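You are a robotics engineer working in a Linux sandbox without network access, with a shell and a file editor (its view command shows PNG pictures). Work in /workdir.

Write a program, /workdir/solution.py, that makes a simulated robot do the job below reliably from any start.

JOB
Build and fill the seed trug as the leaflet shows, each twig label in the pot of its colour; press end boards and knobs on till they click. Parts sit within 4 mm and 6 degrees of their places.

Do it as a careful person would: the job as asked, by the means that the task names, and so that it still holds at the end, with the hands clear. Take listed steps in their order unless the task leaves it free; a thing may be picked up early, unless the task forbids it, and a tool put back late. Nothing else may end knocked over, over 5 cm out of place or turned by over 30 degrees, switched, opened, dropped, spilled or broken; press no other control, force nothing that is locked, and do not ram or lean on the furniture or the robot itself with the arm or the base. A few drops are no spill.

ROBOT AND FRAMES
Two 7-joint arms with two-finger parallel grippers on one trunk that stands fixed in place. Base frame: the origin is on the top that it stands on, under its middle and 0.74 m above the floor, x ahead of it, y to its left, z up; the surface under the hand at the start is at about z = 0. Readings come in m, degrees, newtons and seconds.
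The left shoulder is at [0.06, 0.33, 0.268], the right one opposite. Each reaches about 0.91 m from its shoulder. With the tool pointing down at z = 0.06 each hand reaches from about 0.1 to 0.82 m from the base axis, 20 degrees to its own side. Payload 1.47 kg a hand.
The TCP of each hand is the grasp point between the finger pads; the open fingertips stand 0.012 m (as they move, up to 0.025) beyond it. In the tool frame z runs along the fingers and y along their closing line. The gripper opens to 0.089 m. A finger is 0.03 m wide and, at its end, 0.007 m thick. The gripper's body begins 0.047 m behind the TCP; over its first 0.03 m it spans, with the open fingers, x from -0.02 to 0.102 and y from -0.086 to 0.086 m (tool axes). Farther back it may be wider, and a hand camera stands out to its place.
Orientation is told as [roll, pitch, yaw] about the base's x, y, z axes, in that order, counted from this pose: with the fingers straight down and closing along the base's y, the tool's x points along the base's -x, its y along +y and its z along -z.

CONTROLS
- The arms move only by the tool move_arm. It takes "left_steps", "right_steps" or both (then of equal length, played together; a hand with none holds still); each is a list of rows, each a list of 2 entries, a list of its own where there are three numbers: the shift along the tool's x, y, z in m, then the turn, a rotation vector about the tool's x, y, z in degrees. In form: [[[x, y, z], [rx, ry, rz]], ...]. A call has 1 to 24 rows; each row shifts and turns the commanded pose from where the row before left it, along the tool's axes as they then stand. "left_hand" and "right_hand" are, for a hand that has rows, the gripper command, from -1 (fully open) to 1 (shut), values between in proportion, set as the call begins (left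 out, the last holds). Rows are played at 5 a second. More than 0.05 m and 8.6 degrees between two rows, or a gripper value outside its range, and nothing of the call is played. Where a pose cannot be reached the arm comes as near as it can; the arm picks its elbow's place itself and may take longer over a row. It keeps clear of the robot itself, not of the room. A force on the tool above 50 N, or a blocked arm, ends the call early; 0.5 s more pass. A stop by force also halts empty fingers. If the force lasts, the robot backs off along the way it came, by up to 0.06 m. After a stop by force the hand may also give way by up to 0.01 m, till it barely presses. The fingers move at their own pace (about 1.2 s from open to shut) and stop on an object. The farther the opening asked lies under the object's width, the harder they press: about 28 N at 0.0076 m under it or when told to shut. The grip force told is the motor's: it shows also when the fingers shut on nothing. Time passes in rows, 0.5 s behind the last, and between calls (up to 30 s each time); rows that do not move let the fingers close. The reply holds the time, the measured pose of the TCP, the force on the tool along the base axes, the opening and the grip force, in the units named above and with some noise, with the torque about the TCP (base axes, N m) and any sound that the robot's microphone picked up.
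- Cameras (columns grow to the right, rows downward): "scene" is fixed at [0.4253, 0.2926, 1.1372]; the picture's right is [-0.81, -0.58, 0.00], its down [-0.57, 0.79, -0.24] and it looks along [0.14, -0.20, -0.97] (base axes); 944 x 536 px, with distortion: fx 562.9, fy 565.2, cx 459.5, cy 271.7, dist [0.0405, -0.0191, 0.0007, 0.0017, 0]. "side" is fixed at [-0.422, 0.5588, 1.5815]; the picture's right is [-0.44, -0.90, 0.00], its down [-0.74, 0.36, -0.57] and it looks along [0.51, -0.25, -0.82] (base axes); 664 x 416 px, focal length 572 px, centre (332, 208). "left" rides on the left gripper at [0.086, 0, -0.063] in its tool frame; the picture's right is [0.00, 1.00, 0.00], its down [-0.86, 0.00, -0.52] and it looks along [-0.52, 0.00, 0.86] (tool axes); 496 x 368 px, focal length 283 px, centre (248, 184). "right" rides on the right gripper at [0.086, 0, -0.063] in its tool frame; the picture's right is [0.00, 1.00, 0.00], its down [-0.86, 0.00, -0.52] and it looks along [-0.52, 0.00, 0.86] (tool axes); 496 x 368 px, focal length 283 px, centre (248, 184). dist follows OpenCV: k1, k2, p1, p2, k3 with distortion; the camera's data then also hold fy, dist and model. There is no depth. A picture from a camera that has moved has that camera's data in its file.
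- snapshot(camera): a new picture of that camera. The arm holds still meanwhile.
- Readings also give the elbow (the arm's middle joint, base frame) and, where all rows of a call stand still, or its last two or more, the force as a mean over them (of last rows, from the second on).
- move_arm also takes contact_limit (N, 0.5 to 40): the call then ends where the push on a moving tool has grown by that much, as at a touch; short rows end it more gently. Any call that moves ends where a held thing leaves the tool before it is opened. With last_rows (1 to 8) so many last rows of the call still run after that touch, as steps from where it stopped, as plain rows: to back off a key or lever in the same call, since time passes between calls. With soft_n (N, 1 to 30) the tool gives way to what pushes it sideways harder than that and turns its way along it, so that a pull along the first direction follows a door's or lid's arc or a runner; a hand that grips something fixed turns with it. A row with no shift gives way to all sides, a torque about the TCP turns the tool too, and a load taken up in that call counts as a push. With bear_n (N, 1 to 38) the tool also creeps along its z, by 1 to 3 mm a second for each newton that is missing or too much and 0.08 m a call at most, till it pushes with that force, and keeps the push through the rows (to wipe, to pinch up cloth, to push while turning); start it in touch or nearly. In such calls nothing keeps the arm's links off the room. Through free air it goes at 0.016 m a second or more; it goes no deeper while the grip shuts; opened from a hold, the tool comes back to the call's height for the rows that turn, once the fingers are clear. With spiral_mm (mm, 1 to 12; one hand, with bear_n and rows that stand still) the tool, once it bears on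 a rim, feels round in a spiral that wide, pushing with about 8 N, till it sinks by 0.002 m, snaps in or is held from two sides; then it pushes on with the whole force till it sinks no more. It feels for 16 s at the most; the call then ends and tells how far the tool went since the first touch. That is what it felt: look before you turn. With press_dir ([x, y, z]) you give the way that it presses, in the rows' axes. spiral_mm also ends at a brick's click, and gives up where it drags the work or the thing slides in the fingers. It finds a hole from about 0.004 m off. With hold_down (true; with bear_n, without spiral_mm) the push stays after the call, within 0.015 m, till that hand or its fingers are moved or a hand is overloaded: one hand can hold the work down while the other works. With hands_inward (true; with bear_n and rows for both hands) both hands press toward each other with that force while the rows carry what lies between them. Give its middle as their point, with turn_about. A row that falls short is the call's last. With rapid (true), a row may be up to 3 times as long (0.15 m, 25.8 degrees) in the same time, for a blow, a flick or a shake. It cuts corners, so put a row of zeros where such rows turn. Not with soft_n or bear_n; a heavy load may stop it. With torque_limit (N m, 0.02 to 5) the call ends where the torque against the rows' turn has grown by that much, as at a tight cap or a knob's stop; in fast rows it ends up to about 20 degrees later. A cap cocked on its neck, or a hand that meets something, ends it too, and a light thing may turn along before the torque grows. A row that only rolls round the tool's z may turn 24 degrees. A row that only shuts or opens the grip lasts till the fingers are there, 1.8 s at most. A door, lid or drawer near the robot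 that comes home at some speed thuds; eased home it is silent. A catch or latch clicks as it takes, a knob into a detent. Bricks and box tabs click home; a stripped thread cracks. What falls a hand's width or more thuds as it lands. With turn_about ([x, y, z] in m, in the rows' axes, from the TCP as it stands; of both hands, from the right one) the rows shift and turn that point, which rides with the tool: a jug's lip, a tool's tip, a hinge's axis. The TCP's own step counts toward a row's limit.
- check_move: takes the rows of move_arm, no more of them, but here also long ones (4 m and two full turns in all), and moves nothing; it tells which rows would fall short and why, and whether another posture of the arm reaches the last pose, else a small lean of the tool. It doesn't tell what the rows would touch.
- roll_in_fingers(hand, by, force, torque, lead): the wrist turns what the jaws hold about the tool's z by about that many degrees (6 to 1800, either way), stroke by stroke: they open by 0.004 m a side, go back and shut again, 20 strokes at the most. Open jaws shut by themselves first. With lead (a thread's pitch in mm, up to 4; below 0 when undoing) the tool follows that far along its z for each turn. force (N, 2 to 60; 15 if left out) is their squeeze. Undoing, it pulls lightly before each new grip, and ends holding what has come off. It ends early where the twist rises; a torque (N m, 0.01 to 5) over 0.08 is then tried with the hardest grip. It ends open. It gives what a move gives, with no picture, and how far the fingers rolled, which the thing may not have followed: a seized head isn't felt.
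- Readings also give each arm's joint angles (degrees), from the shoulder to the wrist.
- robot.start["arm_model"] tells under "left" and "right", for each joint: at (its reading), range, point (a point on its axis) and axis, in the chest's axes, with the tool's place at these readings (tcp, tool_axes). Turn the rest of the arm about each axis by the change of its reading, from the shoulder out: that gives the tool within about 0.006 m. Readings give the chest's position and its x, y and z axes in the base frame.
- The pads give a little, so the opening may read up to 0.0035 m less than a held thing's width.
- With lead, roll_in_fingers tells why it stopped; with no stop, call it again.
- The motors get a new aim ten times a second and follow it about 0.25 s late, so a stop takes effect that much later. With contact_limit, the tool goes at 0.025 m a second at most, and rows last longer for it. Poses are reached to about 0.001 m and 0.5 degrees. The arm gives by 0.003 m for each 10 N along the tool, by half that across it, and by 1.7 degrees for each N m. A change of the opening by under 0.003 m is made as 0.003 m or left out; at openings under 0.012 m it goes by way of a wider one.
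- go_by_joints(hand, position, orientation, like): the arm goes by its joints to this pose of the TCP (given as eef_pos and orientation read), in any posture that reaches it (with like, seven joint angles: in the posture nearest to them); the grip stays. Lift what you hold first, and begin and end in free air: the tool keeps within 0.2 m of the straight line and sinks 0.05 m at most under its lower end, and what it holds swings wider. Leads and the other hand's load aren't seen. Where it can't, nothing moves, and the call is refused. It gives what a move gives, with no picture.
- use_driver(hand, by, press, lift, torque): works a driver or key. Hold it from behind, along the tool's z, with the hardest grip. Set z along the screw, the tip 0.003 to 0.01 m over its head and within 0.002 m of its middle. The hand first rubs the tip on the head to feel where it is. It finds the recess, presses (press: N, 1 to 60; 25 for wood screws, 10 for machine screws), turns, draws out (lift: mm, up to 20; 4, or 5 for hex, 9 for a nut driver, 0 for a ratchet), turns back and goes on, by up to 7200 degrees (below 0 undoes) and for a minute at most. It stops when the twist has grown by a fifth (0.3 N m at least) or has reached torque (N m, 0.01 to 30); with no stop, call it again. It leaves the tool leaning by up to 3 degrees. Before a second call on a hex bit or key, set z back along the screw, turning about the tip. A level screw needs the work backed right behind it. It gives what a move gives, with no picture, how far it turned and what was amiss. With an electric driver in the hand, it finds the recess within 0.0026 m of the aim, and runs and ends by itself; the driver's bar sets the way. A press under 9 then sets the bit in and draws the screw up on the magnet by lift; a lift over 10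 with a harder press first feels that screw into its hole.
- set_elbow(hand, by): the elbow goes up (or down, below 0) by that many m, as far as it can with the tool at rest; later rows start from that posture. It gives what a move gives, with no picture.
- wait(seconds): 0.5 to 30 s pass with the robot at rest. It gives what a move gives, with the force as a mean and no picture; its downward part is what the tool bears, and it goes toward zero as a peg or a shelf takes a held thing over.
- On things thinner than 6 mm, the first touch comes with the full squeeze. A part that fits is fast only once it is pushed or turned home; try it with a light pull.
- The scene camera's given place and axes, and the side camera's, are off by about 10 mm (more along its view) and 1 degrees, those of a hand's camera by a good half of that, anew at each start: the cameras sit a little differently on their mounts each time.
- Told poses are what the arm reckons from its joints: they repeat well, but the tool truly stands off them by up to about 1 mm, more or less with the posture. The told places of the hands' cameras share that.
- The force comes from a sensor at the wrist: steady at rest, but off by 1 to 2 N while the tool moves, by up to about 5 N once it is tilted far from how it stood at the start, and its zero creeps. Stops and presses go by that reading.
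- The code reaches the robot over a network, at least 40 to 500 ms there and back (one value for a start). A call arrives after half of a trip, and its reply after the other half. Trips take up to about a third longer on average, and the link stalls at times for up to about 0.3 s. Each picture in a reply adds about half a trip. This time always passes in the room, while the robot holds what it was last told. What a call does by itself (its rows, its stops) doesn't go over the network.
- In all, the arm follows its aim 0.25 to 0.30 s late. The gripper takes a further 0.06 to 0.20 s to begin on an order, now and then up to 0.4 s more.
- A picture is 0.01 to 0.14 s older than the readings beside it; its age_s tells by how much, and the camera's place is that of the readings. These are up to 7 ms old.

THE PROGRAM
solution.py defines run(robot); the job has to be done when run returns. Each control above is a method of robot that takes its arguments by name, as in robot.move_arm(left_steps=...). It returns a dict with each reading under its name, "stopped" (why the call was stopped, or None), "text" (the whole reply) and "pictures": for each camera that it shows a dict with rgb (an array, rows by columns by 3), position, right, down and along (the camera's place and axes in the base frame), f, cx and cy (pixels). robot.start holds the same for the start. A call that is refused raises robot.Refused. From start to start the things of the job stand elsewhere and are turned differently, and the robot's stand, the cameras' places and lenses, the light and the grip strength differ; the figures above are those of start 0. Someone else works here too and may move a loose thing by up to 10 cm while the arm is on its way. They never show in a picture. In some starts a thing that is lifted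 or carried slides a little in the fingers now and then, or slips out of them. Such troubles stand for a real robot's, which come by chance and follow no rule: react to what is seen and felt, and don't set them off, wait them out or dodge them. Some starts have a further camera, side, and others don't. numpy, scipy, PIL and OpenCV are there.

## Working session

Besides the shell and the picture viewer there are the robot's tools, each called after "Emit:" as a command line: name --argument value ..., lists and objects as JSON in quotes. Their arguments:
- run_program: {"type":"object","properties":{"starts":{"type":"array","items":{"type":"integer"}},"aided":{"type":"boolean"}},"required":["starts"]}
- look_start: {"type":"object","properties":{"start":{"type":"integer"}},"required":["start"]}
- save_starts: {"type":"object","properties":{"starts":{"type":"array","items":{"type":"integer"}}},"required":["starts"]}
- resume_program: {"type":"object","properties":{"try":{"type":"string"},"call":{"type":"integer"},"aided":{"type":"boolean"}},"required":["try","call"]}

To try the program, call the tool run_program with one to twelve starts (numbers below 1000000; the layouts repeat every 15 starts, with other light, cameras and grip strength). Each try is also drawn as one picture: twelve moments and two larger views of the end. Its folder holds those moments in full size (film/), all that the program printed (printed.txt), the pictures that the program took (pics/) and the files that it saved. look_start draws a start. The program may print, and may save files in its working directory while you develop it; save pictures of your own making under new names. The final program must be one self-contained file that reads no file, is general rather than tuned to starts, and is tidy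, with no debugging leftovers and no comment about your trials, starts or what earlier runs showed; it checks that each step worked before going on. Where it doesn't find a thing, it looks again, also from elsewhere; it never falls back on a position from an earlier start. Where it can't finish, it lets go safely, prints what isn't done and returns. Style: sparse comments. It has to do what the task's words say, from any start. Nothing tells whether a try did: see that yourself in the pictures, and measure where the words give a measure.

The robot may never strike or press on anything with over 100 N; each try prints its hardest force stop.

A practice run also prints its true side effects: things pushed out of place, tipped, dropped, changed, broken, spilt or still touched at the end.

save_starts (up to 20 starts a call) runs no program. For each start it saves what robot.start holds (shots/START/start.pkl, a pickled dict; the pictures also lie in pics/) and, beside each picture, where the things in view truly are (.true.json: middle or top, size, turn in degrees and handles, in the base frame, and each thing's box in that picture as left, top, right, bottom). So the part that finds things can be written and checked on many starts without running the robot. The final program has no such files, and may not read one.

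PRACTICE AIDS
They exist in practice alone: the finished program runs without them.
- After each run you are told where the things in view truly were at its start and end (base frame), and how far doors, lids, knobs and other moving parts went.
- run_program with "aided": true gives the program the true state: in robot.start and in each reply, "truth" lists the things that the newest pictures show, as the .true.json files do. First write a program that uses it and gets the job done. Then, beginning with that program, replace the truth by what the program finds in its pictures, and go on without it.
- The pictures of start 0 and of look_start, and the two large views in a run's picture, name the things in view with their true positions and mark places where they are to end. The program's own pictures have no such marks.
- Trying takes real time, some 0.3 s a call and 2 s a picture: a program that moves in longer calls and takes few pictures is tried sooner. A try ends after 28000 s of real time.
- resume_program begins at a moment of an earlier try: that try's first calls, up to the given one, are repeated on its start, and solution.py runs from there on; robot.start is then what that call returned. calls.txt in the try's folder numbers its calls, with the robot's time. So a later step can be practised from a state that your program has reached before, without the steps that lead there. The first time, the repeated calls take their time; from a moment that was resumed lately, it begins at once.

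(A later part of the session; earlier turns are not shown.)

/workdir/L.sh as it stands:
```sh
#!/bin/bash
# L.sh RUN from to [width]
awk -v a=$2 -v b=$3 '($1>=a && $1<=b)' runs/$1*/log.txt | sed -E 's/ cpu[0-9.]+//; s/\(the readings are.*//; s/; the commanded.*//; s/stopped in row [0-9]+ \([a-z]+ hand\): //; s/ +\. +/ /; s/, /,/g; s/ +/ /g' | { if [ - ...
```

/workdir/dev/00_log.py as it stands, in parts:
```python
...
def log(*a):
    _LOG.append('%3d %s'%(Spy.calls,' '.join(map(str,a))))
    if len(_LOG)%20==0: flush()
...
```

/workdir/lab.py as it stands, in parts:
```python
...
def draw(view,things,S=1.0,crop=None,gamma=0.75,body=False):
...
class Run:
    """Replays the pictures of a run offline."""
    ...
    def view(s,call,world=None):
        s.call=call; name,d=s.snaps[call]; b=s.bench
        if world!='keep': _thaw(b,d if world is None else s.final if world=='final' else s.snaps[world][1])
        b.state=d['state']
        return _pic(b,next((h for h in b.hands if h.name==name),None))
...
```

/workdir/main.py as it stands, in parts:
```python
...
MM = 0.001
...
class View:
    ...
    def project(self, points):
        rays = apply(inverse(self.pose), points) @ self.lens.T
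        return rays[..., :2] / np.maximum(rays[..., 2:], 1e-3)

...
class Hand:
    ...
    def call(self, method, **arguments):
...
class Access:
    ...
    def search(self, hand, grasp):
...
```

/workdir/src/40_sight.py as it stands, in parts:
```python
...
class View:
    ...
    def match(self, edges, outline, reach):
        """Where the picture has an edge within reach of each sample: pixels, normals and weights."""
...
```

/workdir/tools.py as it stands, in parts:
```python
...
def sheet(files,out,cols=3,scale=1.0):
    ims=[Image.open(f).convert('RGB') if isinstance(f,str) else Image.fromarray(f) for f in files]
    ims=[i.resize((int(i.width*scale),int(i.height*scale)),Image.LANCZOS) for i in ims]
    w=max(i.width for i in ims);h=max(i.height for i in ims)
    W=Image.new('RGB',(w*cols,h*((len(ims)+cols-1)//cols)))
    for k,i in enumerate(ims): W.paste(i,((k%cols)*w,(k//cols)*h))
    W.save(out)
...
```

Emit:
run_program --starts '[87,102,100,116,92,93,94,96,97,104]' --aided true

```text
start 87: the program ran to its end; ended at 1436 s after 727 calls; force stops 0; side effects: none; picture: runs/039_start87/film.png
truly, at the start (base frame, m): trug floor middle [0.478, 0.02, 0.016], turned -178.0 degrees; side slat middle [0.208, -0.049, 0.029], turned 172.0 degrees; side slat middle [0.201, -0.101, 0.029], turned 172.0 degrees; pot plate middle [0.79, -0.004, 0.012], turned 164.0 degrees; red thumb pot middle [0.822, 0.213, 0.023], turned 95.0 degrees; red twig label middle [0.226, 0.027, 0.049], turned 174.0 degrees; yellow thumb pot middle [0.385, 0.18, 0.023], turned -106.0 degrees; yellow twig label middle [0.106, 0.039, 0.049], turned 174.0 degrees; blue thumb pot middle [0.197, 0.218, 0.023], turned -119.0 degrees; blue twig label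 middle [0.305, 0.019, 0.049], turned 174.0 degrees; purple thumb pot middle [0.088, 0.117, 0.023], turned 16.0 degrees; purple twig label middle [0.146, 0.035, 0.049], turned 174.0 degrees; white thumb pot middle [0.622, 0.237, 0.023], turned -128.0 degrees; white twig label middle [0.186, 0.031, 0.049], turned 174.0 degrees; green thumb pot middle [0.488, 0.244, 0.023], turned 174.0 degrees; green twig label middle [0.265, 0.023, 0.049], turned 174.0 degrees
truly, at the end (base frame, m): trug floor middle [0.478, 0.019, 0.016], turned -178.0 degrees; side slat middle [0.475, 0.089, 0.033], turned -178.0 degrees; side slat middle [0.481, -0.051, 0.033], turned -178.0 degrees; pot plate middle [0.479, 0.019, 0.035], turned -178.0 degrees; red thumb pot middle [0.546, -0.013, 0.037], turned 73.0 degrees; red twig label middle [0.545, -0.013, 0.07], turned -146.0 degrees; yellow thumb pot middle [0.48, -0.016, 0.037], turned -90.0 degrees; yellow twig label middle [0.48, -0.016, 0.07], turned 173.0 degrees; blue thumb pot middle [0.414, -0.019, 0.037], turned -70.0 degrees; blue twig label middle [0.413, -0.019, 0.07], turned 174.0 degrees; purple thumb pot middle [0.543, 0.057, 0.037], turned -65.0 degrees; purple twig label middle [0.542, 0.056, 0.07], turned 170.0 degrees; white thumb pot middle [0.479, 0.054, 0.037], turned 136.0 degrees; white twig label middle [0.479, 0.055, 0.07], turned -177.0 degrees; green thumb pot middle [0.412, 0.051, 0.037], turned 158.0 degrees; green twig label middle [0.411, 0.051, 0.07], turned 177.0 degrees
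white pot: the white pot slipped out of the left hand
green pot: the green pot slipped out of the left hand
green pot: the green pot slipped out of the right hand
handle: the handle is not where it was
handle: the handle is no longer over its place
The trug is built and filled.
TRUE board x0, slat x2 0.8/0, plate x1 1.0/0, b pot x6 2.2/0, label x6 2.4/0, andle x0, knob x0
real 1297 s cpu 281 s

start 102: the program ran to its end; ended at 1231 s after 643 calls; force stops 0; side effects: none; picture: runs/039_start102/film.png
truly, at the start (base frame, m): trug floor middle [0.478, 0.02, 0.016], turned -178.0 degrees; side slat middle [0.208, -0.049, 0.029], turned 172.0 degrees; side slat middle [0.201, -0.101, 0.029], turned 172.0 degrees; pot plate middle [0.79, -0.004, 0.012], turned 164.0 degrees; red thumb pot middle [0.822, 0.212, 0.023], turned 95.0 degrees; red twig label middle [0.226, 0.027, 0.049], turned 174.0 degrees; yellow thumb pot middle [0.385, 0.18, 0.023], turned -106.0 degrees; yellow twig label middle [0.106, 0.039, 0.049], turned 174.0 degrees; blue thumb pot middle [0.197, 0.218, 0.023], turned -119.0 degrees; blue twig label middle [0.305, 0.019, 0.049], turned 174.0 degrees; purple thumb pot middle [0.088, 0.117, 0.023], turned 16.0 degrees; purple twig label middle [0.146, 0.035, 0.049], turned 174.0 degrees; white thumb pot middle [0.622, 0.237, 0.023], turned -128.0 degrees; white twig label middle [0.186, 0.031, 0.049], turned 174.0 degrees; green thumb pot middle [0.488, 0.244, 0.023], turned 174.0 degrees; green twig label middle [0.266, 0.023, 0.049], turned 174.0 degrees
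truly, at the end (base frame, m): trug floor middle [0.479, 0.019, 0.016], turned -178.0 degrees; side slat middle [0.476, 0.089, 0.033], turned -178.0 degrees; side slat middle [0.482, -0.051, 0.033], turned -178.0 degrees; pot plate middle [0.479, 0.018, 0.035], turned -178.0 degrees; red thumb pot middle [0.547, -0.014, 0.037], turned 68.0 degrees; red twig label middle [0.547, -0.013, 0.07], turned 150.0 degrees; yellow thumb pot middle [0.48, -0.017, 0.037], turned -81.0 degrees; yellow twig label middle [0.48, -0.017, 0.07], turned 166.0 degrees; blue thumb pot middle [0.414, -0.019, 0.037], turned -73.0 degrees; blue twig label middle [0.413, -0.02, 0.07], turned 167.0 degrees; purple thumb pot middle [0.543, 0.057, 0.037], turned -19.0 degrees; purple twig label middle [0.542, 0.056, 0.07], turned 162.0 degrees; white thumb pot middle [0.478, 0.054, 0.037], turned -144.0 degrees; white twig label middle [0.479, 0.054, 0.07], turned 171.0 degrees; green thumb pot middle [0.412, 0.051, 0.037], turned 83.0 degrees; green twig label middle [0.411, 0.051, 0.07], turned 174.0 degrees
solution.py:802: RuntimeWarning: invalid value encountered in sqrt
  scores = np.sqrt(strength) * peaks * fits * np.exp(-(offsets[4:-4] / reach) ** 2)
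The trug is built and filled.
TRUE board x0, slat x2 0.8/0, plate x1 1.0/0, b pot x6 1.0/0, label x6 2.1/0, andle x0, knob x0
real 1191 s cpu 229 s

start 100: the program ran to its end; ended at 1295 s after 657 calls; force stops 0; side effects: none; picture: runs/039_start100/film.png
truly, at the start (base frame, m): trug floor middle [0.486, 0.111, 0.016], turned -74.0 degrees; side slat middle [0.185, -0.118, 0.029], turned -178.0 degrees; side slat middle [0.187, -0.17, 0.029], turned -178.0 degrees; pot plate middle [0.802, -0.015, 0.012], turned 170.0 degrees; red thumb pot middle [0.87, 0.284, 0.023], turned -122.0 degrees; red twig label middle [0.224, -0.023, 0.049], turned 174.0 degrees; yellow thumb pot middle [0.233, 0.292, 0.023], turned -61.0 degrees; yellow twig label middle [0.104, -0.012, 0.049], turned 174.0 degrees; blue thumb pot middle [0.331, 0.064, 0.023], turned 1.0 degrees; blue twig label middle [0.303, -0.031, 0.049], turned 174.0 degrees; purple thumb pot middle [0.239, 0.094, 0.023], turned -123.0 degrees; purple twig label middle [0.144, -0.016, 0.049], turned 174.0 degrees; white thumb pot middle [0.668, 0.186, 0.023], turned 145.0 degrees; white twig label middle [0.184, -0.02, 0.049], turned 174.0 degrees; green thumb pot middle [0.69, 0.314, 0.023], turned 147.0 degrees; green twig label middle [0.264, -0.027, 0.049], turned 174.0 degrees
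truly, at the end (base frame, m): trug floor middle [0.484, 0.114, 0.016], turned -74.0 degrees; side slat middle [0.552, 0.133, 0.033], turned -74.0 degrees; side slat middle [0.417, 0.094, 0.033], turned -74.0 degrees; pot plate middle [0.485, 0.114, 0.035], turned 106.0 degrees; red thumb pot middle [0.5, 0.188, 0.037], turned -47.0 degrees; red twig label middle [0.502, 0.187, 0.07], turned -155.0 degrees; yellow thumb pot middle [0.518, 0.125, 0.037], turned 174.0 degrees; yellow twig label middle [0.519, 0.123, 0.07], turned 167.0 degrees; blue thumb pot middle [0.537, 0.061, 0.037], turned -33.0 degrees; blue twig label middle [0.537, 0.061, 0.07], turned -169.0 degrees; purple thumb pot middle [0.432, 0.168, 0.037], turned -6.0 degrees; purple twig label middle [0.432, 0.169, 0.07], turned -79.0 degrees; white thumb pot middle [0.45, 0.105, 0.037], turned 155.0 degrees; white twig label middle [0.45, 0.105, 0.07], turned -127.0 degrees; green thumb pot middle [0.471, 0.04, 0.037], turned 98.0 degrees; green twig label middle [0.47, 0.041, 0.07], turned -145.0 degrees
The trug is built and filled.
TRUE board x0, slat x2 1.0/0, plate x1 1.0/0, b pot x6 2.6/0, label x6 2.5/4, andle x0, knob x0
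real 1180 s cpu 220 s

start 116: the program ran to its end; ended at 1337 s after 697 calls; force stops 1, the hardest at 50 N; side effects: none; picture: runs/039_start116/film.png
truly, at the start (base frame, m): trug floor middle [0.434, -0.115, 0.016], turned -106.0 degrees; side slat middle [0.673, 0.095, 0.029], turned -17.0 degrees; side slat middle [0.688, 0.145, 0.029], turned -17.0 degrees; pot plate middle [0.194, 0.025, 0.012], turned 4.0 degrees; red thumb pot middle [0.093, -0.209, 0.023], turned 171.0 degrees; red twig label middle [0.692, -0.031, 0.049], turned 11.0 degrees; yellow thumb pot middle [0.709, -0.267, 0.023], turned 166.0 degrees; yellow twig label middle [0.809, -0.007, 0.049], turned 12.0 degrees; blue thumb pot middle [0.635, -0.197, 0.023], turned -87.0 degrees; blue twig label middle [0.613, -0.046, 0.049], turned 11.0 degrees; purple thumb pot middle [0.715, -0.163, 0.023], turned -77.0 degrees; purple twig label middle [0.77, -0.015, 0.049], turned 12.0 degrees; white thumb pot middle [0.082, -0.104, 0.023], turned 125.0 degrees; white twig label middle [0.731, -0.023, 0.049], turned 12.0 degrees; green thumb pot middle [0.258, -0.181, 0.023], turned 33.0 degrees; green twig label middle [0.653, -0.039, 0.049], turned 12.0 degrees
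truly, at the end (base frame, m): trug floor middle [0.433, -0.111, 0.016], turned -107.0 degrees; side slat middle [0.5, -0.132, 0.033], turned -107.0 degrees; side slat middle [0.365, -0.091, 0.033], turned -107.0 degrees; pot plate middle [0.433, -0.112, 0.035], turned 73.0 degrees; red thumb pot middle [0.485, -0.059, 0.037], turned -70.0 degrees; red twig label middle [0.484, -0.06, 0.07], turned -20.0 degrees; yellow thumb pot middle [0.465, -0.122, 0.037], turned 151.0 degrees; yellow twig label middle [0.466, -0.12, 0.07], turned -24.0 degrees; blue thumb pot middle [0.446, -0.185, 0.037], turned -59.0 degrees; blue twig label middle [0.448, -0.183, 0.07], turned -77.0 degrees; purple thumb pot middle [0.419, -0.037, 0.037], turned 10.0 degrees; purple twig label middle [0.42, -0.037, 0.07], turned 9.0 degrees; white thumb pot middle [0.399, -0.102, 0.037], turned -147.0 degrees; white twig label middle [0.399, -0.102, 0.07], turned -19.0 degrees; green thumb pot middle [0.38, -0.165, 0.037], turned 30.0 degrees; green twig label middle [0.381, -0.163, 0.07], turned -24.0 degrees
blue pot: the blue pot slipped out of the right hand
knob: the knob did not click
knob: the knob did not click
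knob: the knob did not click
knob: the knob did not click
Stopped: gave up on the knob.
Not done: knob.
TRUE board x0, slat x2 1.1/0, plate x1 1.0/0, b pot x6 1.7/0, label x6 2.6/6, andle x0, knob x0
real 1227 s cpu 229 s

start 92: the program ran to its end; ended at 2650 s after 1004 calls; force stops 0; side effects: none; picture: runs/039_start92/film.png
truly, at the start (base frame, m): trug floor middle [0.487, 0.025, 0.016], turned -178.0 degrees; side slat middle [0.198, -0.038, 0.029], turned 176.0 degrees; side slat middle [0.195, -0.09, 0.029], turned 176.0 degrees; pot plate middle [0.746, -0.041, 0.012], turned -180.0 degrees; red thumb pot middle [0.664, 0.1, 0.023], turned -39.0 degrees; red twig label middle [0.238, 0.041, 0.049], turned 169.0 degrees; yellow thumb pot middle [0.442, 0.183, 0.023], turned -71.0 degrees; yellow twig label middle [0.12, 0.064, 0.049], turned 169.0 degrees; blue thumb pot middle [0.208, 0.241, 0.023], turned 140.0 degrees; blue twig label middle [0.316, 0.025, 0.049], turned 169.0 degrees; purple thumb pot middle [0.305, -0.145, 0.023], turned 11.0 degrees; purple twig label middle [0.159, 0.056, 0.049], turned 169.0 degrees; white thumb pot middle [0.606, 0.207, 0.023], turned -84.0 degrees; white twig label middle [0.198, 0.048, 0.049], turned 169.0 degrees; green thumb pot middle [0.912, 0.132, 0.023], turned -4.0 degrees; green twig label middle [0.277, 0.033, 0.049], turned 169.0 degrees
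truly, at the end (base frame, m): trug floor middle [0.487, 0.025, 0.016], turned -178.0 degrees; side slat middle [0.485, 0.094, 0.033], turned -178.0 degrees; side slat middle [0.489, -0.046, 0.033], turned -178.0 degrees; pot plate middle [0.487, 0.024, 0.035], turned -178.0 degrees; red thumb pot middle [0.554, -0.01, 0.037], turned -50.0 degrees; red twig label middle [0.554, -0.011, 0.07], turned -170.0 degrees; yellow thumb pot middle [0.488, -0.01, 0.037], turned -109.0 degrees; yellow twig label middle [0.488, -0.011, 0.07], turned 132.0 degrees; blue thumb pot middle [0.424, -0.014, 0.037], turned -147.0 degrees; blue twig label middle [0.444, -0.042, 0.071], turned -162.0 degrees; purple thumb pot middle [0.552, 0.062, 0.037], turned 70.0 degrees; purple twig label middle [0.552, 0.061, 0.07], turned 172.0 degrees; white thumb pot middle [0.485, 0.06, 0.037], turned -130.0 degrees; white twig label middle [0.483, 0.062, 0.07], turned 140.0 degrees; green thumb pot middle [0.419, 0.056, 0.037], turned -59.0 degrees; green twig label middle [0.421, 0.056, 0.07], turned 130.0 degrees
knob: the knob is no longer over its place
purple pot: the purple pot slipped out of the left hand
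handle: the handle does not sit right
handle: no way to take the handle
handle: no way to take the handle
handle: no way to take the handle
handle: no way to take the handle
Stopped: gave up on the handle.
Not done: handle, knob, knob.
TRUE board x0, slat x2 1.3/0, plate x1 1.0/0, b pot x6 2.4/0, label x6 3.4/6, andle x0, knob x0
real 2419 s cpu 1086 s

start 93: the program ran to its end; ended at 1324 s after 665 calls; force stops 0; side effects: none; picture: runs/039_start93/film.png
truly, at the start (base frame, m): trug floor middle [0.456, 0.104, 0.016], turned -88.0 degrees; side slat middle [0.192, -0.037, 0.029], turned 179.0 degrees; side slat middle [0.191, -0.089, 0.029], turned 179.0 degrees; pot plate middle [0.737, 0.013, 0.012], turned -165.0 degrees; red thumb pot middle [0.867, 0.168, 0.023], turned -97.0 degrees; red twig label middle [0.196, 0.066, 0.049], turned -179.0 degrees; yellow thumb pot middle [0.236, 0.156, 0.023], turned 157.0 degrees; yellow twig label middle [0.076, 0.064, 0.049], turned -179.0 degrees; blue thumb pot middle [0.13, -0.196, 0.023], turned 86.0 degrees; blue twig label middle [0.276, 0.067, 0.049], turned -179.0 degrees; purple thumb pot middle [0.221, 0.276, 0.023], turned 23.0 degrees; purple twig label middle [0.116, 0.065, 0.049], turned -179.0 degrees; white thumb pot middle [0.737, 0.19, 0.023], turned -103.0 degrees; white twig label middle [0.156, 0.066, 0.049], turned -179.0 degrees; green thumb pot middle [0.602, 0.192, 0.023], turned -141.0 degrees; green twig label middle [0.236, 0.067, 0.049], turned -179.0 degrees
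truly, at the end (base frame, m): trug floor middle [0.455, 0.104, 0.016], turned -88.0 degrees; side slat middle [0.385, 0.101, 0.033], turned -88.0 degrees; side slat middle [0.525, 0.107, 0.033], turned -88.0 degrees; pot plate middle [0.455, 0.105, 0.035], turned -87.0 degrees; red thumb pot middle [0.488, 0.172, 0.037], turned -32.0 degrees; red twig label middle [0.487, 0.172, 0.07], turned 41.0 degrees; yellow thumb pot middle [0.49, 0.106, 0.037], turned 133.0 degrees; yellow twig label middle [0.489, 0.106, 0.07], turned -167.0 degrees; blue thumb pot middle [0.493, 0.04, 0.037], turned 139.0 degrees; blue twig label middle [0.492, 0.04, 0.07], turned -176.0 degrees; purple thumb pot middle [0.418, 0.169, 0.037], turned 37.0 degrees; purple twig label middle [0.417, 0.169, 0.07], turned -152.0 degrees; white thumb pot middle [0.42, 0.104, 0.037], turned -69.0 degrees; white twig label middle [0.419, 0.104, 0.07], turned -170.0 degrees; green thumb pot middle [0.424, 0.036, 0.037], turned 148.0 degrees; green twig label middle [0.424, 0.037, 0.07], turned 180.0 degrees
purple pot: the purple pot is not where it was
handle: the handle slipped out of the right hand
The trug is built and filled.
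TRUE board x0, slat x2 0.8/0, plate x1 1.0/0, b pot x6 1.9/0, label x6 1.7/0, andle x0, knob x0
real 1267 s cpu 257 s

start 94: the program ran to its end; ended at 1419 s after 603 calls; force stops 0; side effects: none; picture: runs/039_start94/film.png
truly, at the start (base frame, m): trug floor middle [0.475, 0.032, 0.016], turned -179.0 degrees; side slat middle [0.199, -0.074, 0.029], turned -167.0 degrees; side slat middle [0.21, -0.124, 0.029], turned -167.0 degrees; pot plate middle [0.743, -0.072, 0.012], turned 168.0 degrees; red thumb pot middle [0.843, -0.24, 0.023], turned -87.0 degrees; red twig label middle [0.222, 0.035, 0.049], turned 166.0 degrees; yellow thumb pot middle [0.434, 0.292, 0.023], turned 154.0 degrees; yellow twig label middle [0.106, 0.064, 0.049], turned 166.0 degrees; blue thumb pot middle [0.136, 0.195, 0.023], turned 119.0 degrees; blue twig label middle [0.3, 0.015, 0.049], turned 166.0 degrees; purple thumb pot middle [0.337, 0.213, 0.023], turned 96.0 degrees; purple twig label middle [0.145, 0.054, 0.049], turned 166.0 degrees; white thumb pot middle [0.602, 0.192, 0.023], turned 179.0 degrees; white twig label middle [0.184, 0.044, 0.049], turned 166.0 degrees; green thumb pot middle [0.729, 0.149, 0.023], turned 135.0 degrees; green twig label middle [0.261, 0.025, 0.049], turned 166.0 degrees
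truly, at the end (base frame, m): trug floor middle [0.475, 0.032, 0.016], turned -179.0 degrees; side slat middle [0.473, 0.101, 0.033], turned -179.0 degrees; side slat middle [0.476, -0.039, 0.033], turned -179.0 degrees; pot plate middle [0.475, 0.031, 0.035], turned -179.0 degrees; red thumb pot middle [0.542, -0.002, 0.037], turned -92.0 degrees; red twig label middle [0.542, -0.002, 0.07], turned -124.0 degrees; yellow thumb pot middle [0.474, -0.005, 0.037], turned 153.0 degrees; yellow twig label middle [0.473, -0.006, 0.07], turned 145.0 degrees; blue thumb pot middle [0.409, -0.005, 0.037], turned -149.0 degrees; blue twig label middle [0.408, -0.006, 0.07], turned 160.0 degrees; purple thumb pot middle [0.54, 0.068, 0.037], turned 75.0 degrees; purple twig label middle [0.54, 0.067, 0.07], turned 168.0 degrees; white thumb pot middle [0.475, 0.066, 0.037], turned -173.0 degrees; white twig label middle [0.473, 0.065, 0.07], turned -174.0 degrees; green thumb pot middle [0.408, 0.065, 0.037], turned 23.0 degrees; green twig label middle [0.407, 0.065, 0.07], turned -165.0 degrees
The trug is built and filled.
TRUE board x0, slat x2 1.5/0, plate x1 1.0/0, b pot x6 2.6/0, label x6 4.0/3, andle x0, knob x0
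real 1143 s cpu 192 s

start 96: the program ran to its end; ended at 1303 s after 645 calls; force stops 0; side effects: none; picture: runs/039_start96/film.png
truly, at the start (base frame, m): trug floor middle [0.488, 0.125, 0.016], turned -172.0 degrees; side slat middle [0.222, -0.049, 0.029], turned 178.0 degrees; side slat middle [0.22, -0.101, 0.029], turned 178.0 degrees; pot plate middle [0.769, -0.028, 0.012], turned -171.0 degrees; red thumb pot middle [0.844, 0.216, 0.023], turned 81.0 degrees; red twig label middle [0.214, 0.032, 0.049], turned -178.0 degrees; yellow thumb pot middle [0.196, 0.23, 0.023], turned -122.0 degrees; yellow twig label middle [0.094, 0.028, 0.049], turned -178.0 degrees; blue thumb pot middle [0.21, -0.207, 0.023], turned 44.0 degrees; blue twig label middle [0.294, 0.035, 0.049], turned -178.0 degrees; purple thumb pot middle [0.287, 0.208, 0.023], turned -121.0 degrees; purple twig label middle [0.134, 0.029, 0.049], turned -178.0 degrees; white thumb pot middle [0.663, 0.276, 0.023], turned -62.0 degrees; white twig label middle [0.174, 0.031, 0.049], turned -178.0 degrees; green thumb pot middle [0.748, 0.139, 0.023], turned -115.0 degrees; green twig label middle [0.254, 0.034, 0.049], turned -178.0 degrees
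truly, at the end (base frame, m): trug floor middle [0.487, 0.125, 0.016], turned -172.0 degrees; side slat middle [0.497, 0.055, 0.033], turned -172.0 degrees; side slat middle [0.478, 0.194, 0.033], turned 8.0 degrees; pot plate middle [0.488, 0.124, 0.035], turned -172.0 degrees; red thumb pot middle [0.558, 0.099, 0.037], turned 69.0 degrees; red twig label middle [0.557, 0.099, 0.07], turned -97.0 degrees; yellow thumb pot middle [0.492, 0.089, 0.037], turned -175.0 degrees; yellow twig label middle [0.49, 0.089, 0.07], turned -152.0 degrees; blue thumb pot middle [0.428, 0.08, 0.037], turned 71.0 degrees; blue twig label middle [0.429, 0.08, 0.07], turned 109.0 degrees; purple thumb pot middle [0.549, 0.168, 0.037], turned -155.0 degrees; purple twig label middle [0.55, 0.168, 0.07], turned -99.0 degrees; white thumb pot middle [0.483, 0.161, 0.037], turned -136.0 degrees; white twig label middle [0.483, 0.162, 0.07], turned 128.0 degrees; green thumb pot middle [0.416, 0.151, 0.037], turned 18.0 degrees; green twig label middle [0.416, 0.15, 0.07], turned 149.0 degrees
The trug is built and filled.
TRUE board x0, slat x2 1.1/0, plate x1 1.4/0, b pot x6 1.9/0, label x6 2.7/4, andle x0, knob x0
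real 1152 s cpu 205 s

start 97: the program ran to its end; ended at 1351 s after 650 calls; force stops 0; side effects: none; picture: runs/039_start97/film.png
truly, at the start (base frame, m): trug floor middle [0.444, 0.221, 0.016], turned -27.0 degrees; side slat middle [0.205, -0.049, 0.029], turned 180.0 degrees; side slat middle [0.205, -0.101, 0.029], turned 180.0 degrees; pot plate middle [0.778, -0.007, 0.012], turned -160.0 degrees; red thumb pot middle [0.851, 0.159, 0.023], turned 21.0 degrees; red twig label middle [0.27, 0.007, 0.049], turned -179.0 degrees; yellow thumb pot middle [0.236, 0.104, 0.023], turned 37.0 degrees; yellow twig label middle [0.15, 0.006, 0.049], turned -179.0 degrees; blue thumb pot middle [0.139, 0.245, 0.023], turned -52.0 degrees; blue twig label middle [0.35, 0.008, 0.049], turned -179.0 degrees; purple thumb pot middle [0.102, 0.128, 0.023], turned 84.0 degrees; purple twig label middle [0.19, 0.006, 0.049], turned -179.0 degrees; white thumb pot middle [0.559, -0.001, 0.023], turned -87.0 degrees; white twig label middle [0.23, 0.007, 0.049], turned -179.0 degrees; green thumb pot middle [0.663, 0.292, 0.023], turned -68.0 degrees; green twig label middle [0.31, 0.007, 0.049], turned -179.0 degrees
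truly, at the end (base frame, m): trug floor middle [0.441, 0.223, 0.016], turned -27.0 degrees; side slat middle [0.408, 0.161, 0.033], turned 153.0 degrees; side slat middle [0.473, 0.286, 0.033], turned -27.0 degrees; pot plate middle [0.441, 0.223, 0.035], turned 154.0 degrees; red thumb pot middle [0.397, 0.285, 0.037], turned -171.0 degrees; red twig label middle [0.398, 0.285, 0.07], turned 37.0 degrees; yellow thumb pot middle [0.457, 0.255, 0.037], turned -10.0 degrees; yellow twig label middle [0.457, 0.255, 0.07], turned 142.0 degrees; blue thumb pot middle [0.515, 0.225, 0.037], turned -180.0 degrees; blue twig label middle [0.514, 0.225, 0.07], turned 172.0 degrees; purple thumb pot middle [0.367, 0.221, 0.037], turned 44.0 degrees; purple twig label middle [0.367, 0.221, 0.07], turned -132.0 degrees; white thumb pot middle [0.425, 0.192, 0.037], turned -128.0 degrees; white twig label middle [0.424, 0.193, 0.07], turned -148.0 degrees; green thumb pot middle [0.485, 0.162, 0.037], turned -144.0 degrees; green twig label middle [0.484, 0.162, 0.07], turned 166.0 degrees
red pot: the red pot is not where it was
The trug is built and filled.
TRUE board x0, slat x2 1.4/0, plate x1 0.0/0, b pot x6 1.4/0, label x6 1.9/0, andle x0, knob x0
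real 1220 s cpu 227 s

start 104: the program ran to its end; ended at 1779 s after 701 calls; force stops 0; side effects: none; picture: runs/039_start104/film.png
truly, at the start (base frame, m): trug floor middle [0.49, 0.181, 0.016], turned 116.0 degrees; side slat middle [0.209, -0.042, 0.029], turned -177.0 degrees; side slat middle [0.212, -0.094, 0.029], turned -177.0 degrees; pot plate middle [0.745, -0.015, 0.012], turned 179.0 degrees; red thumb pot middle [0.712, 0.322, 0.023], turned -111.0 degrees; red twig label middle [0.194, 0.053, 0.049], turned 178.0 degrees; yellow thumb pot middle [0.282, 0.176, 0.023], turned -175.0 degrees; yellow twig label middle [0.074, 0.057, 0.049], turned 178.0 degrees; blue thumb pot middle [0.416, -0.016, 0.023], turned 85.0 degrees; blue twig label middle [0.274, 0.049, 0.049], turned 178.0 degrees; purple thumb pot middle [0.156, 0.186, 0.023], turned -20.0 degrees; purple twig label middle [0.114, 0.056, 0.049], turned 178.0 degrees; white thumb pot middle [0.897, -0.065, 0.023], turned 27.0 degrees; white twig label middle [0.154, 0.054, 0.049], turned 178.0 degrees; green thumb pot middle [0.829, 0.177, 0.023], turned -24.0 degrees; green twig label middle [0.234, 0.051, 0.049], turned 178.0 degrees
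truly, at the end (base frame, m): trug floor middle [0.489, 0.181, 0.016], turned 118.0 degrees; side slat middle [0.427, 0.148, 0.033], turned 118.0 degrees; side slat middle [0.552, 0.213, 0.033], turned -62.0 degrees; pot plate middle [0.489, 0.18, 0.035], turned -62.0 degrees; red thumb pot middle [0.491, 0.106, 0.037], turned -137.0 degrees; red twig label middle [0.49, 0.106, 0.07], turned 91.0 degrees; yellow thumb pot middle [0.459, 0.165, 0.037], turned 168.0 degrees; yellow twig label middle [0.458, 0.165, 0.07], turned 140.0 degrees; blue thumb pot middle [0.429, 0.223, 0.037], turned 147.0 degrees; blue twig label middle [0.429, 0.224, 0.07], turned -111.0 degrees; purple thumb pot middle [0.551, 0.138, 0.037], turned 151.0 degrees; purple twig label middle [0.551, 0.138, 0.07], turned -143.0 degrees; white thumb pot middle [0.521, 0.197, 0.037], turned 74.0 degrees; white twig label middle [0.521, 0.197, 0.07], turned -147.0 degrees; green thumb pot middle [0.49, 0.255, 0.037], turned 87.0 degrees; green twig label middle [0.491, 0.255, 0.07], turned 163.0 degrees
purple pot: the purple pot slipped out of the right hand
green pot: the green pot slipped out of the left hand
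The trug is built and filled.
TRUE board x0, slat x2 1.5/0, plate x1 1.0/0, b pot x6 1.9/0, label x6 2.2/0, andle x0, knob x0
real 1360 s cpu 259 s
```

```bash
cd /workdir; N=$(grep "plan_for knob" runs/039_start116/log.txt | head -1 | awk '{print $1}'); ./L.sh 039_start116 $N 700 190 | grep -vE "go_b|PIC" | head -90
```

```text
585 FITS handle True [0.9 -0.1 -0.3 | 0.5 0.1 -0.3]
585 plan_for knob left tilt 0 cost 1.7 (533.4 176.5 -0.1 y2.0 l0.0) 
586 move l 1 left_=0.11 t1114 [280.4,-74.6,277.6] F [0.5,0.3,-0.1] w39.6 
592 move l 10 conta=4 t1126 [532.4,177.8,51.9] F [0.1,0.2,-0.1] w39.6 
594 move l 13 conta=3 t1129 [532.7,177.3,28.8] F [0.3,0.0,-0.4] w39.6 
595 move l 1 left_=1 t1130 [532.8,177.3,28.8] F [0.2,0.1,0.0] w20.0 
596 move l 9 t1133 [532.9,177.7,79.4] F [0.3,0.0,-0.2] w20.0 
597 HELD knob slide [-0.2 0.3 -0.5 | -0.0 -0.3 -0.0] sup [[0.89,18.0]]
602 move r 1 right=-1 t1143 [223.9,-698.4,276.8] F [0.5,-0.4,-1.1] w88.4 
605 find_again label holder False (710.9 -27.1 -0.5 y11.6 l0.1)
605 HELD knob slide [-0.3 0.3 -0.6 | -0.0 -0.3 -0.0] sup [[1.0,15.0],[0.67,18.0]] carrier [-1.0 -0.7 -0.1 | -0.0 0.0 -0.0] [[0.83,445.0],[0.79,285.0]]
606 move l 12 conta=6 t1154 [463.2,-13.9,182.1] F [0.3,0.0,-0.1] w20.0 
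608 HELD knob slide [-0.2 0.3 -0.8 | -0.0 -0.3 -0.0] sup [[0.93,15.0],[0.72,18.0]] carrier [0.1 -0.2 -0.1 | 0.0 0.0 -0.0] [[0.84,448.0],[0.79,268.0]]
609 move l 13 conta=5 t1159 [463.6,-14.3,168.4] F [-0.2,-0.1,0.7] w20.0 TOUCH
609 insert LEFT [0.4 -0.3 -1.9 | -0.1 0.1 -0.0]
610 move l 8 bear_=12 soft_=1.5 t1161 [463.7,-14.9,166.9] F [-0.4,0.1,11.8] w20.0 
611 move l 8 bear_=17 soft_=1.5 t1163 [463.7,-14.8,163.4] F [0.3,0.0,16.2] w19.6 
612 move l 8 bear_=21 soft_=1.5 t1165 [463.7,-14.8,163.4] F [-0.3,-0.2,20.3] w19.6 
613 move l 8 bear_=25 soft_=1.5 t1168 [463.6,-14.8,163.4] F [-0.6,1.0,25.7] w19.6 
614 move l 1 left_=0.36 t1169 [463.5,-14.7,163.3] F [0.3,0.1,-0.1] w28.4 
615 move l 9 t1172 [459.9,-11.2,198.8] F [0.5,0.2,0.1] w28.8 
617 FITS knob True [-0.7 -0.6 0.9 | -0.0 1.4 0.0]
618 move l 1 left_=1 t1174 [459.8,-11.1,198.7] F [0.4,0.3,-0.2] w0.0 
620 move l 12 conta=5 t1178 [461.8,-14.0,192.7] F [0.3,0.0,0.0] w0.0 
621 move l 11 conta=5 t1180 [462.2,-14.0,183.9] F [0.0,0.3,0.7] w0.0 TOUCH
622 move l 8 bear_=14 soft_=1.5 t1182 [462.3,-14.0,183.4] F [-1.5,1.8,14.3] w0.0 
623 move l 8 bear_=20 soft_=1.5 t1185 [461.7,-13.5,182.7] F [-1.0,1.5,18.9] w0.0 heard: snap
624 move l 9 t1187 [459.3,-11.5,219.9] F [0.6,0.1,-0.2] w0.0 
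624 plan_for knob left tilt 20 cost 4.0 (658.7 307.8 -0.0 y0.1 l0.0) 
625 move l 1 left_=0.11 t1192 [459.2,-11.5,219.8] F [0.4,-0.1,0.0] w40.0 
629 move l 10 conta=4 t1199 [665.3,304.2,56.7] F [0.1,-0.1,-0.1] w40.0 
631 move l 13 conta=3 t1202 [663.9,303.3,30.3] F [0.3,-0.2,-0.3] w40.0 
632 move l 1 left_=1 t1204 [663.9,303.2,30.2] F [0.3,0.1,-0.2] w19.6 
633 move l 9 t1206 [664.1,303.7,81.0] F [0.4,-0.1,-0.4] w19.6 
634 HELD knob slide [-2.2 -0.0 1.4 | -0.0 0.3 -0.0] sup [[0.82,22.0]]
640 HELD knob slide [1.8 -0.4 -1.1 | 0.0 0.4 0.0] sup [[0.93,15.0],[0.57,21.0]] carrier [0.3 0.8 -0.1 | 0.1 0.0 -0.0] [[0.79,593.0],[0.74,409.0]]
641 move l 12 conta=6 t1220 [399.4,-214.9,184.6] F [0.6,0.4,-0.3] w19.6 
643 HELD knob slide [1.5 -0.3 -1.1 | 0.0 0.5 -0.0] sup [[0.95,19.0],[0.62,21.0]] carrier [-0.1 0.6 -0.0 | 0.1 -0.0 -0.0] [[0.79,596.0],[0.72,443.0]]
644 move l 5 conta=6 t1224 [400.5,-214.3,184.5] F [0.2,0.2,-0.3] w19.6 
645 move l 13 conta=5 t1226 [401.0,-215.4,169.8] F [0.0,0.7,0.4] w19.6 TOUCH
645 insert LEFT [-1.1 -0.3 -1.3 | -0.1 0.2 0.0]
646 move l 8 bear_=12 soft_=1.5 t1228 [401.2,-215.2,168.4] F [0.1,2.2,11.5] w19.6 
647 move l 8 bear_=17 soft_=1.5 t1231 [401.3,-215.4,167.1] F [0.4,2.0,16.6] w19.6 
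648 move l 8 bear_=21 soft_=1.5 t1233 [401.4,-215.3,167.1] F [0.3,0.4,20.2] w19.6 
649 move l 8 bear_=25 soft_=1.5 t1235 [401.3,-215.2,167.1] F [0.1,0.9,24.9] w19.6 
650 move l 1 left_=0.36 t1237 [400.9,-215.6,167.1] F [0.3,-0.9,1.8] w27.9 
651 move l 9 t1239 [399.5,-210.7,196.7] F [0.2,0.4,-0.2] w28.4 
654 FITS knob True [0.2 1.2 0.0 | -1.2 1.0 0.0]
655 move l 1 left_=1 t1243 [399.6,-210.6,196.6] F [0.2,0.3,-0.2] w0.0 
657 move l 12 conta=5 t1247 [403.8,-214.1,191.5] F [0.2,0.3,0.2] w0.0 
658 move l 10 conta=5 t1249 [404.2,-214.8,189.7] F [0.3,0.0,0.7] w0.0 TOUCH
659 move l 8 bear_=14 soft_=1.5 t1251 [406.0,-215.8,188.1] F [1.3,1.5,14.1] w0.0 
660 move l 8 bear_=20 soft_=1.5 t1254 [406.8,-216.5,187.8] F [-0.2,1.6,20.4] w0.0 
661 move l 8 bear_=26 soft_=1.5 t1256 [406.9,-217.0,187.4] F [1.1,0.5,25.6] w0.0 
662 move l 8 bear_=32 soft_=1.5 t1258 [407.2,-217.7,186.9] F [0.3,-0.2,31.9] w0.0 
663 move l 8 bear_=38 soft_=1.5 t1260 [407.3,-219.1,186.0] F [0.4,-0.8,38.2] w0.0 
664 move l 9 t1262 [404.1,-212.7,200.0] F [0.4,0.4,-0.3] w0.0 
666 move l 12 conta=5 t1267 [404.3,-213.8,192.1] F [0.6,0.3,-0.1] w0.0 
667 move l 11 conta=5 t1269 [404.7,-213.7,188.8] F [0.5,-0.1,0.5] w0.0 TOUCH
668 move l 8 bear_=14 soft_=1.5 t1271 [406.8,-215.2,186.6] F [1.3,1.0,13.6] w0.0 
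669 move l 8 bear_=20 soft_=1.5 t1273 [407.4,-215.6,185.8] F [0.3,2.1,20.5] w0.0 
670 move l 8 bear_=26 soft_=1.5 t1276 [407.4,-215.7,185.5] F [-0.2,0.3,25.6] w0.0 
671 move l 8 bear_=32 soft_=1.5 t1278 [407.5,-215.9,185.2] F [0.3,-0.9,30.7] w0.0 
672 move l 8 bear_=38 soft_=1.5 t1280 [407.3,-216.0,185.0] F [0.2,-0.6,38.4] w0.0 
673 move l 9 t1282 [403.5,-210.1,199.7] F [0.5,0.1,-0.2] w0.0 
675 move l 12 conta=5 t1287 [403.9,-213.8,192.9] F [0.4,0.4,-0.2] w0.0 
676 move l 11 conta=5 t1290 [404.2,-214.3,181.1] F [0.0,0.2,2.9] w0.0 
677 move l 8 bear_=14 soft_=1.5 t1292 [403.1,-219.2,180.1] F [-0.2,-2.8,12.7] w0.0 
678 move l 8 bear_=20 soft_=1.5 t1294 [401.8,-222.6,178.5] F [-0.5,-3.6,18.5] w0.0 
679 move l 8 bear_=26 soft_=1.5 t1296 [401.7,-226.2,172.1] F [-0.3,-1.6,24.4] w0.0 
680 move l 8 bear_=32 soft_=1.5 t1298 [396.4,-230.1,162.6] F [-0.2,1.0,1.6] w0.0 the force on the tool passed its limit at 50 N 
681 move l 8 bear_=38 soft_=1.5 t1301 [397.0,-230.4,162.3] F [-0.9,2.6,37.3] w0.0 
682 move l 11 t1304 [393.4,-226.2,202.4] F [0.2,0.1,0.0] w0.0 
684 move l 12 conta=5 t1308 [404.3,-214.3,192.4] F [0.2,0.1,-0.1] w0.0 
685 move l 11 conta=5 t1311 [403.4,-214.1,178.1] F [0.5,0.1,0.2] w0.0 
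686 move l 8 bear_=14 soft_=1.5 t1313 [403.4,-214.6,173.5] F [0.6,0.5,13.6] w0.0 
687 move l 8 bear_=20 soft_=1.5 t1315 [403.4,-214.4,173.5] F [0.6,-0.6,19.2] w0.0 
688 move l 8 bear_=26 soft_=1.5 t1318 [403.5,-214.4,173.4] F [0.5,-0.5,25.6] w0.0 
689 move l 8 bear_=32 soft_=1.5 t1320 [403.5,-214.6,173.4] F [0.2,0.1,31.7] w0.0 
690 move l 8 bear_=38 soft_=1.5 t1322 [403.4,-214.5,173.3] F [0.6,0.3,38.1] w0.0 
691 move l 10 t1325 [399.1,-208.6,200.4] F [0.4,0.3,-0.3] w0.0 
```

```bash
cd /workdir && grep -E "^ ?6(1[5-9]|2[0-3]|4[0-9]|5[0-8]) " runs/039_start116/log.txt | tr -s ' ' | cut -c1-170 | grep -E "PIC|go_b|q \[" | awk 'NR%1==0' | grep -E "PIC|go_b|657|620|645" ; cat > t_zoom.py <<'E'
"""t_zoom.py RUN x,y,z half call[:after] ... : crops round a point, with and without overlay"""
from lab import *
r=Run(sys.argv[1]); P=np.array(eval(sys.argv[2]))*MM; H=float(sys.argv[3])*MM; ims=[]
for c in sys.argv[4:]:
    c,_,w=c.partition(':'); v=r.view(int(c),int(w) if w and w!='x' else None)
    u=v.project(P[None])[0]; h=H/np.linalg.norm(P-v.eye)*v.lens[0,0]; S=150/h
    im=draw(v,[] if w=='x' else r.bench.things,S); M=np.float32([[1,0,150-(u[0]+.5)*S],[0,1,150-(u[1]+.5)*S]]); im=cv2.warpAffine(im,M,(300,300)); cv2.putText(im,c,(4,16),0,.5,(255,255,0),1); ims.append(im)
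sheet(ims,'v/a.png',cols=min(len(ims),int(os.environ.get('C',4))))
E
python3 t_zoom.py 039_start116 402,-214,146 32 642:x 643:x 652:x 653:x 654:x 642 652 654
```

```text
616 PIC right
617 PIC left
619 . go_b l 0 t1175 [462.4, -13.8, 234.9] F [0.5, 0.3, -0.5] w0.0 q [38, 11, 3, 102, 0, 67, -14] miss3 
620 . move l 12 conta=5 t1178 [461.8, -14.0, 192.7] F [0.3, 0.0, 0.0] w0.0 q [38, 13, 3, 106, -1, 61, -14] 
640 PIC left
642 PIC right
643 PIC left
645 . move l 13 conta=5 t1226 [401.0, -215.4, 169.8] F [0.0, 0.7, 0.4] w19.6 q [64, 27, -3, 95, -19, 46, -120] stopped in row 10 (left hand): TOUCH
652 PIC right
653 PIC left
654 PIC right
656 . go_b l 0 t1244 [403.5, -213.6, 235.1] F [0.3, 0.2, 0.1] w0.0 q [57, 36, 2, 65, -1, 78, -116] miss2 
657 . move l 12 conta=5 t1247 [403.8, -214.1, 191.5] F [0.2, 0.3, 0.2] w0.0 q [56, 37, 2, 71, -1, 72, -115] 
```

View /workdir/v/a.png

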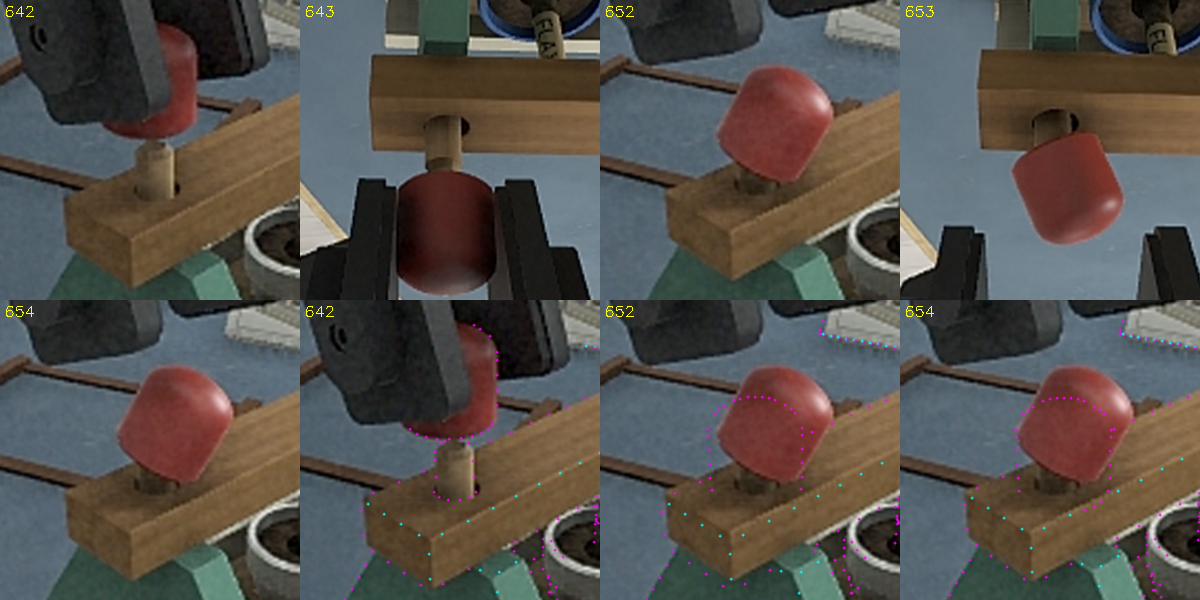

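```bash
cd /workdir && python3 - <<'E'
import glob,re,collections
import numpy as np
res=collections.defaultdict(list); nk=collections.Counter()
for f in sorted(glob.glob('runs/0[23][0-9]*_start*/log.txt')):
    L=[l for l in open(f)]; what=None; M=[]
    for l in L:
        m=re.search(r'FITS (.*) True',l)
        if m: what=m[1]
        if 'insert LEFT' in l: pass
        m=re.match(r'\s*(\d+)\s+\. move (\w) (\d+) (.*?)t\d+ \[(.*?)\]',l)
        if m: M.append((int(m[1]),m[4],eval(m[5]),l,what))
    for i,x in enumerate(M):
        if 'bear_=14' in x[1] and 'conta=5' in M[i-1][1] and 'conta=5' in M[i-2][1]:
            k=i
            while k<len(M) and 'bear' in M[k][1] and 'snap' not in M[k][3]: k+=1
            ok=k<len(M) and 'snap' in M[k][3]
            res[x[4],ok].append((round(M[i-1][2][2]-M[i-2][2][2]+8,1), re.search(r'bear_=(\d+)',M[k][1])[1] if ok else f[5:-8]))
for k,v in res.items():
    print(k,len(v),np.percentile([a for a,b in v],[0,10,50,90,100]).round(1),dict(collections.Counter(b for a,b in v)))
E
grep -n "def support" -A22 src/40_sight.py; grep -n "def tumbled_poses" -A28 src/40_sight.py; grep -n "^KNOB = " -A6 src/30_shapes.py; grep -n "^SETTLED\|^GRIPPED\|^NUDGED\|^RESTING\|^RESTS" -A1 src/*.py
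```

```text
('knob', True) 29 [-2.4 -1.9 -0.9  0.2  1.3] {'14': 7, '20': 22}
('end board', True) 1 [-0.1 -0.1 -0.1 -0.1 -0.1] {'20': 1}
('knob', False) 9 [-6.3 -6.  -1.9  5.   6.2] {'032_start0': 5, '039_start116': 4}
382:def support(views, parts, things):
383-    """The share of the parts' outlines that the views bear out, and the number of samples that this rests on."""
384-    hits = []
385-    for part, view in itertools.product(parts, views):
386-        edges, outline = view.visible_edges(part, solids(things, part))
387-        edges = edges[outline & (edges["surface"] > 0)]
388-        if len(edges):
389-            near = max(1.2, 1.1 * MM * view.lens[0, 0] / apart(view.pose, part.pose))
390-            pixels, normals, weights = view.match(edges, np.ones(len(edges), bool), np.ceil(2 * near))
391-            misses = abs(((pixels - view.project(edges["point"])) * normals).sum(1))
392-            x, y = np.rint(pixels - 2 * normals).clip(0, view.size - 1).astype(int).T
393-            hits.append((misses < near) & (weights > 0.15) & (view.surfaces[edges["surface"], y, x] > 60))
394-    hits = np.concatenate([[], *hits])
395-    return (hits.mean() if len(hits) else 0.0), len(hits)
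396-
397-
273:def tumbled_poses(views, shape, spot, things):
274-    """Different poses near the spot, turned any way, at which the shape shows best in the views."""
275-    points, surfaces = shape.skin()
276-    middle = (points.min(0) + points.max(0)) / 2
277-    points = points - middle
278-    sizes = np.sqrt((np.cross(points[:, None], np.eye(3)) ** 2).sum(2).mean(0))
279-    maps = {surface: [view.misfits(surface, things) for view in views] for surface in set(surfaces)}
280-    masks = {view: view.free_of(view.body) for view in views}
281-    flips = np.array([turn(axis, angle) for axis in "xyz" for angle in (90, 180, 270)])
282-
283-    def misfit(surface, where):
284-        return np.mean([view.read(misfits, view.project(where)).T for view, misfits in zip(views, maps[surface])], 0)
285-
286-    def best(poses, keep, spacing, sharp):
287-        world = points @ poses[:, :3, :3].transpose(0, 2, 1) + poses[:, None, :3, 3]
288-        lowest = world[..., 2].min(1)
289-        costs = sum(misfit(surface, world[:, surfaces == surface]).sum(1) for surface in maps) / len(points)
290-        costs += np.maximum(lowest, -50 * lowest) + 0.3 * np.linalg.norm(poses[:, :2, 3] - spot[:2], axis=1)
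291-        if sharp:
292-            costs -= 0.6 * outline_scores(masks, shape, poses @ shift(*-middle), 200)
293-        chosen, order = [], np.argsort(costs)
294-        while len(order) and len(chosen) < keep:
295-            chosen.append(order[0])
296-            order = order[abs(world[order, :12] - world[order[0], :12]).max((1, 2)) > spacing]
297-        return poses[chosen]
298-
299-    def favourites(ranked, count):
300-        return ranked[(len(ranked) * CHANCE.random(count) ** 2).astype(int)]
301-
162:KNOB = Shape(
163-    "knob", [lathe([(0, 0), (9, 0), (9.7, 1.5), (9.7, 14.5), (8.6, 17), (6, 19), (0, 20)], "ruddy", 5)],
164-    drum(10, 0, 20), ((0, 0, 12), "ruddy"), 0, drum(8, 1, 16))
165-
166-END_RACK = Shape("end rack", [prism(oblong(-60, 60, -48, 48), 0, 18, "dark", 6)],
167-                 block(-60, 60, -48, 48, 0, 18), ((0, 0, 18), "dark"))
168-RIDGES = ((13, 21), (31, 39))
src/30_shapes.py:187:RESTS = {POT: [np.eye(4), shift(z=0.0146) @ turn("y", 76), shift(z=0.0465) @ turn("y", 180)],
src/30_shapes.py-188-         KNOB: [np.eye(4), shift(z=0.0097) @ turn("y", 90), shift(z=0.02) @ turn("y", 180)],
--
src/40_sight.py:7:RESTING = np.array([0.02, 0.02, 0.0002, 0.001, 0.001, 0.2])
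src/40_sight.py:8:NUDGED = np.array([0.003, 0.003, 0.0002, 0.001, 0.001, 0.03])
src/40_sight.py-9-MOUNTING = np.array([0.008, 0.008, 0.012, 0.017, 0.017, 0.017])
--
src/40_sight.py:11:SETTLED = np.array([0.003, 0.003, 0.003, 0.06, 0.06, 0.06])
src/40_sight.py:12:GRIPPED = np.array([0.004, 0.0005, 0.004, 0.004, 0.06, 0.004])
src/40_sight.py-13-
```

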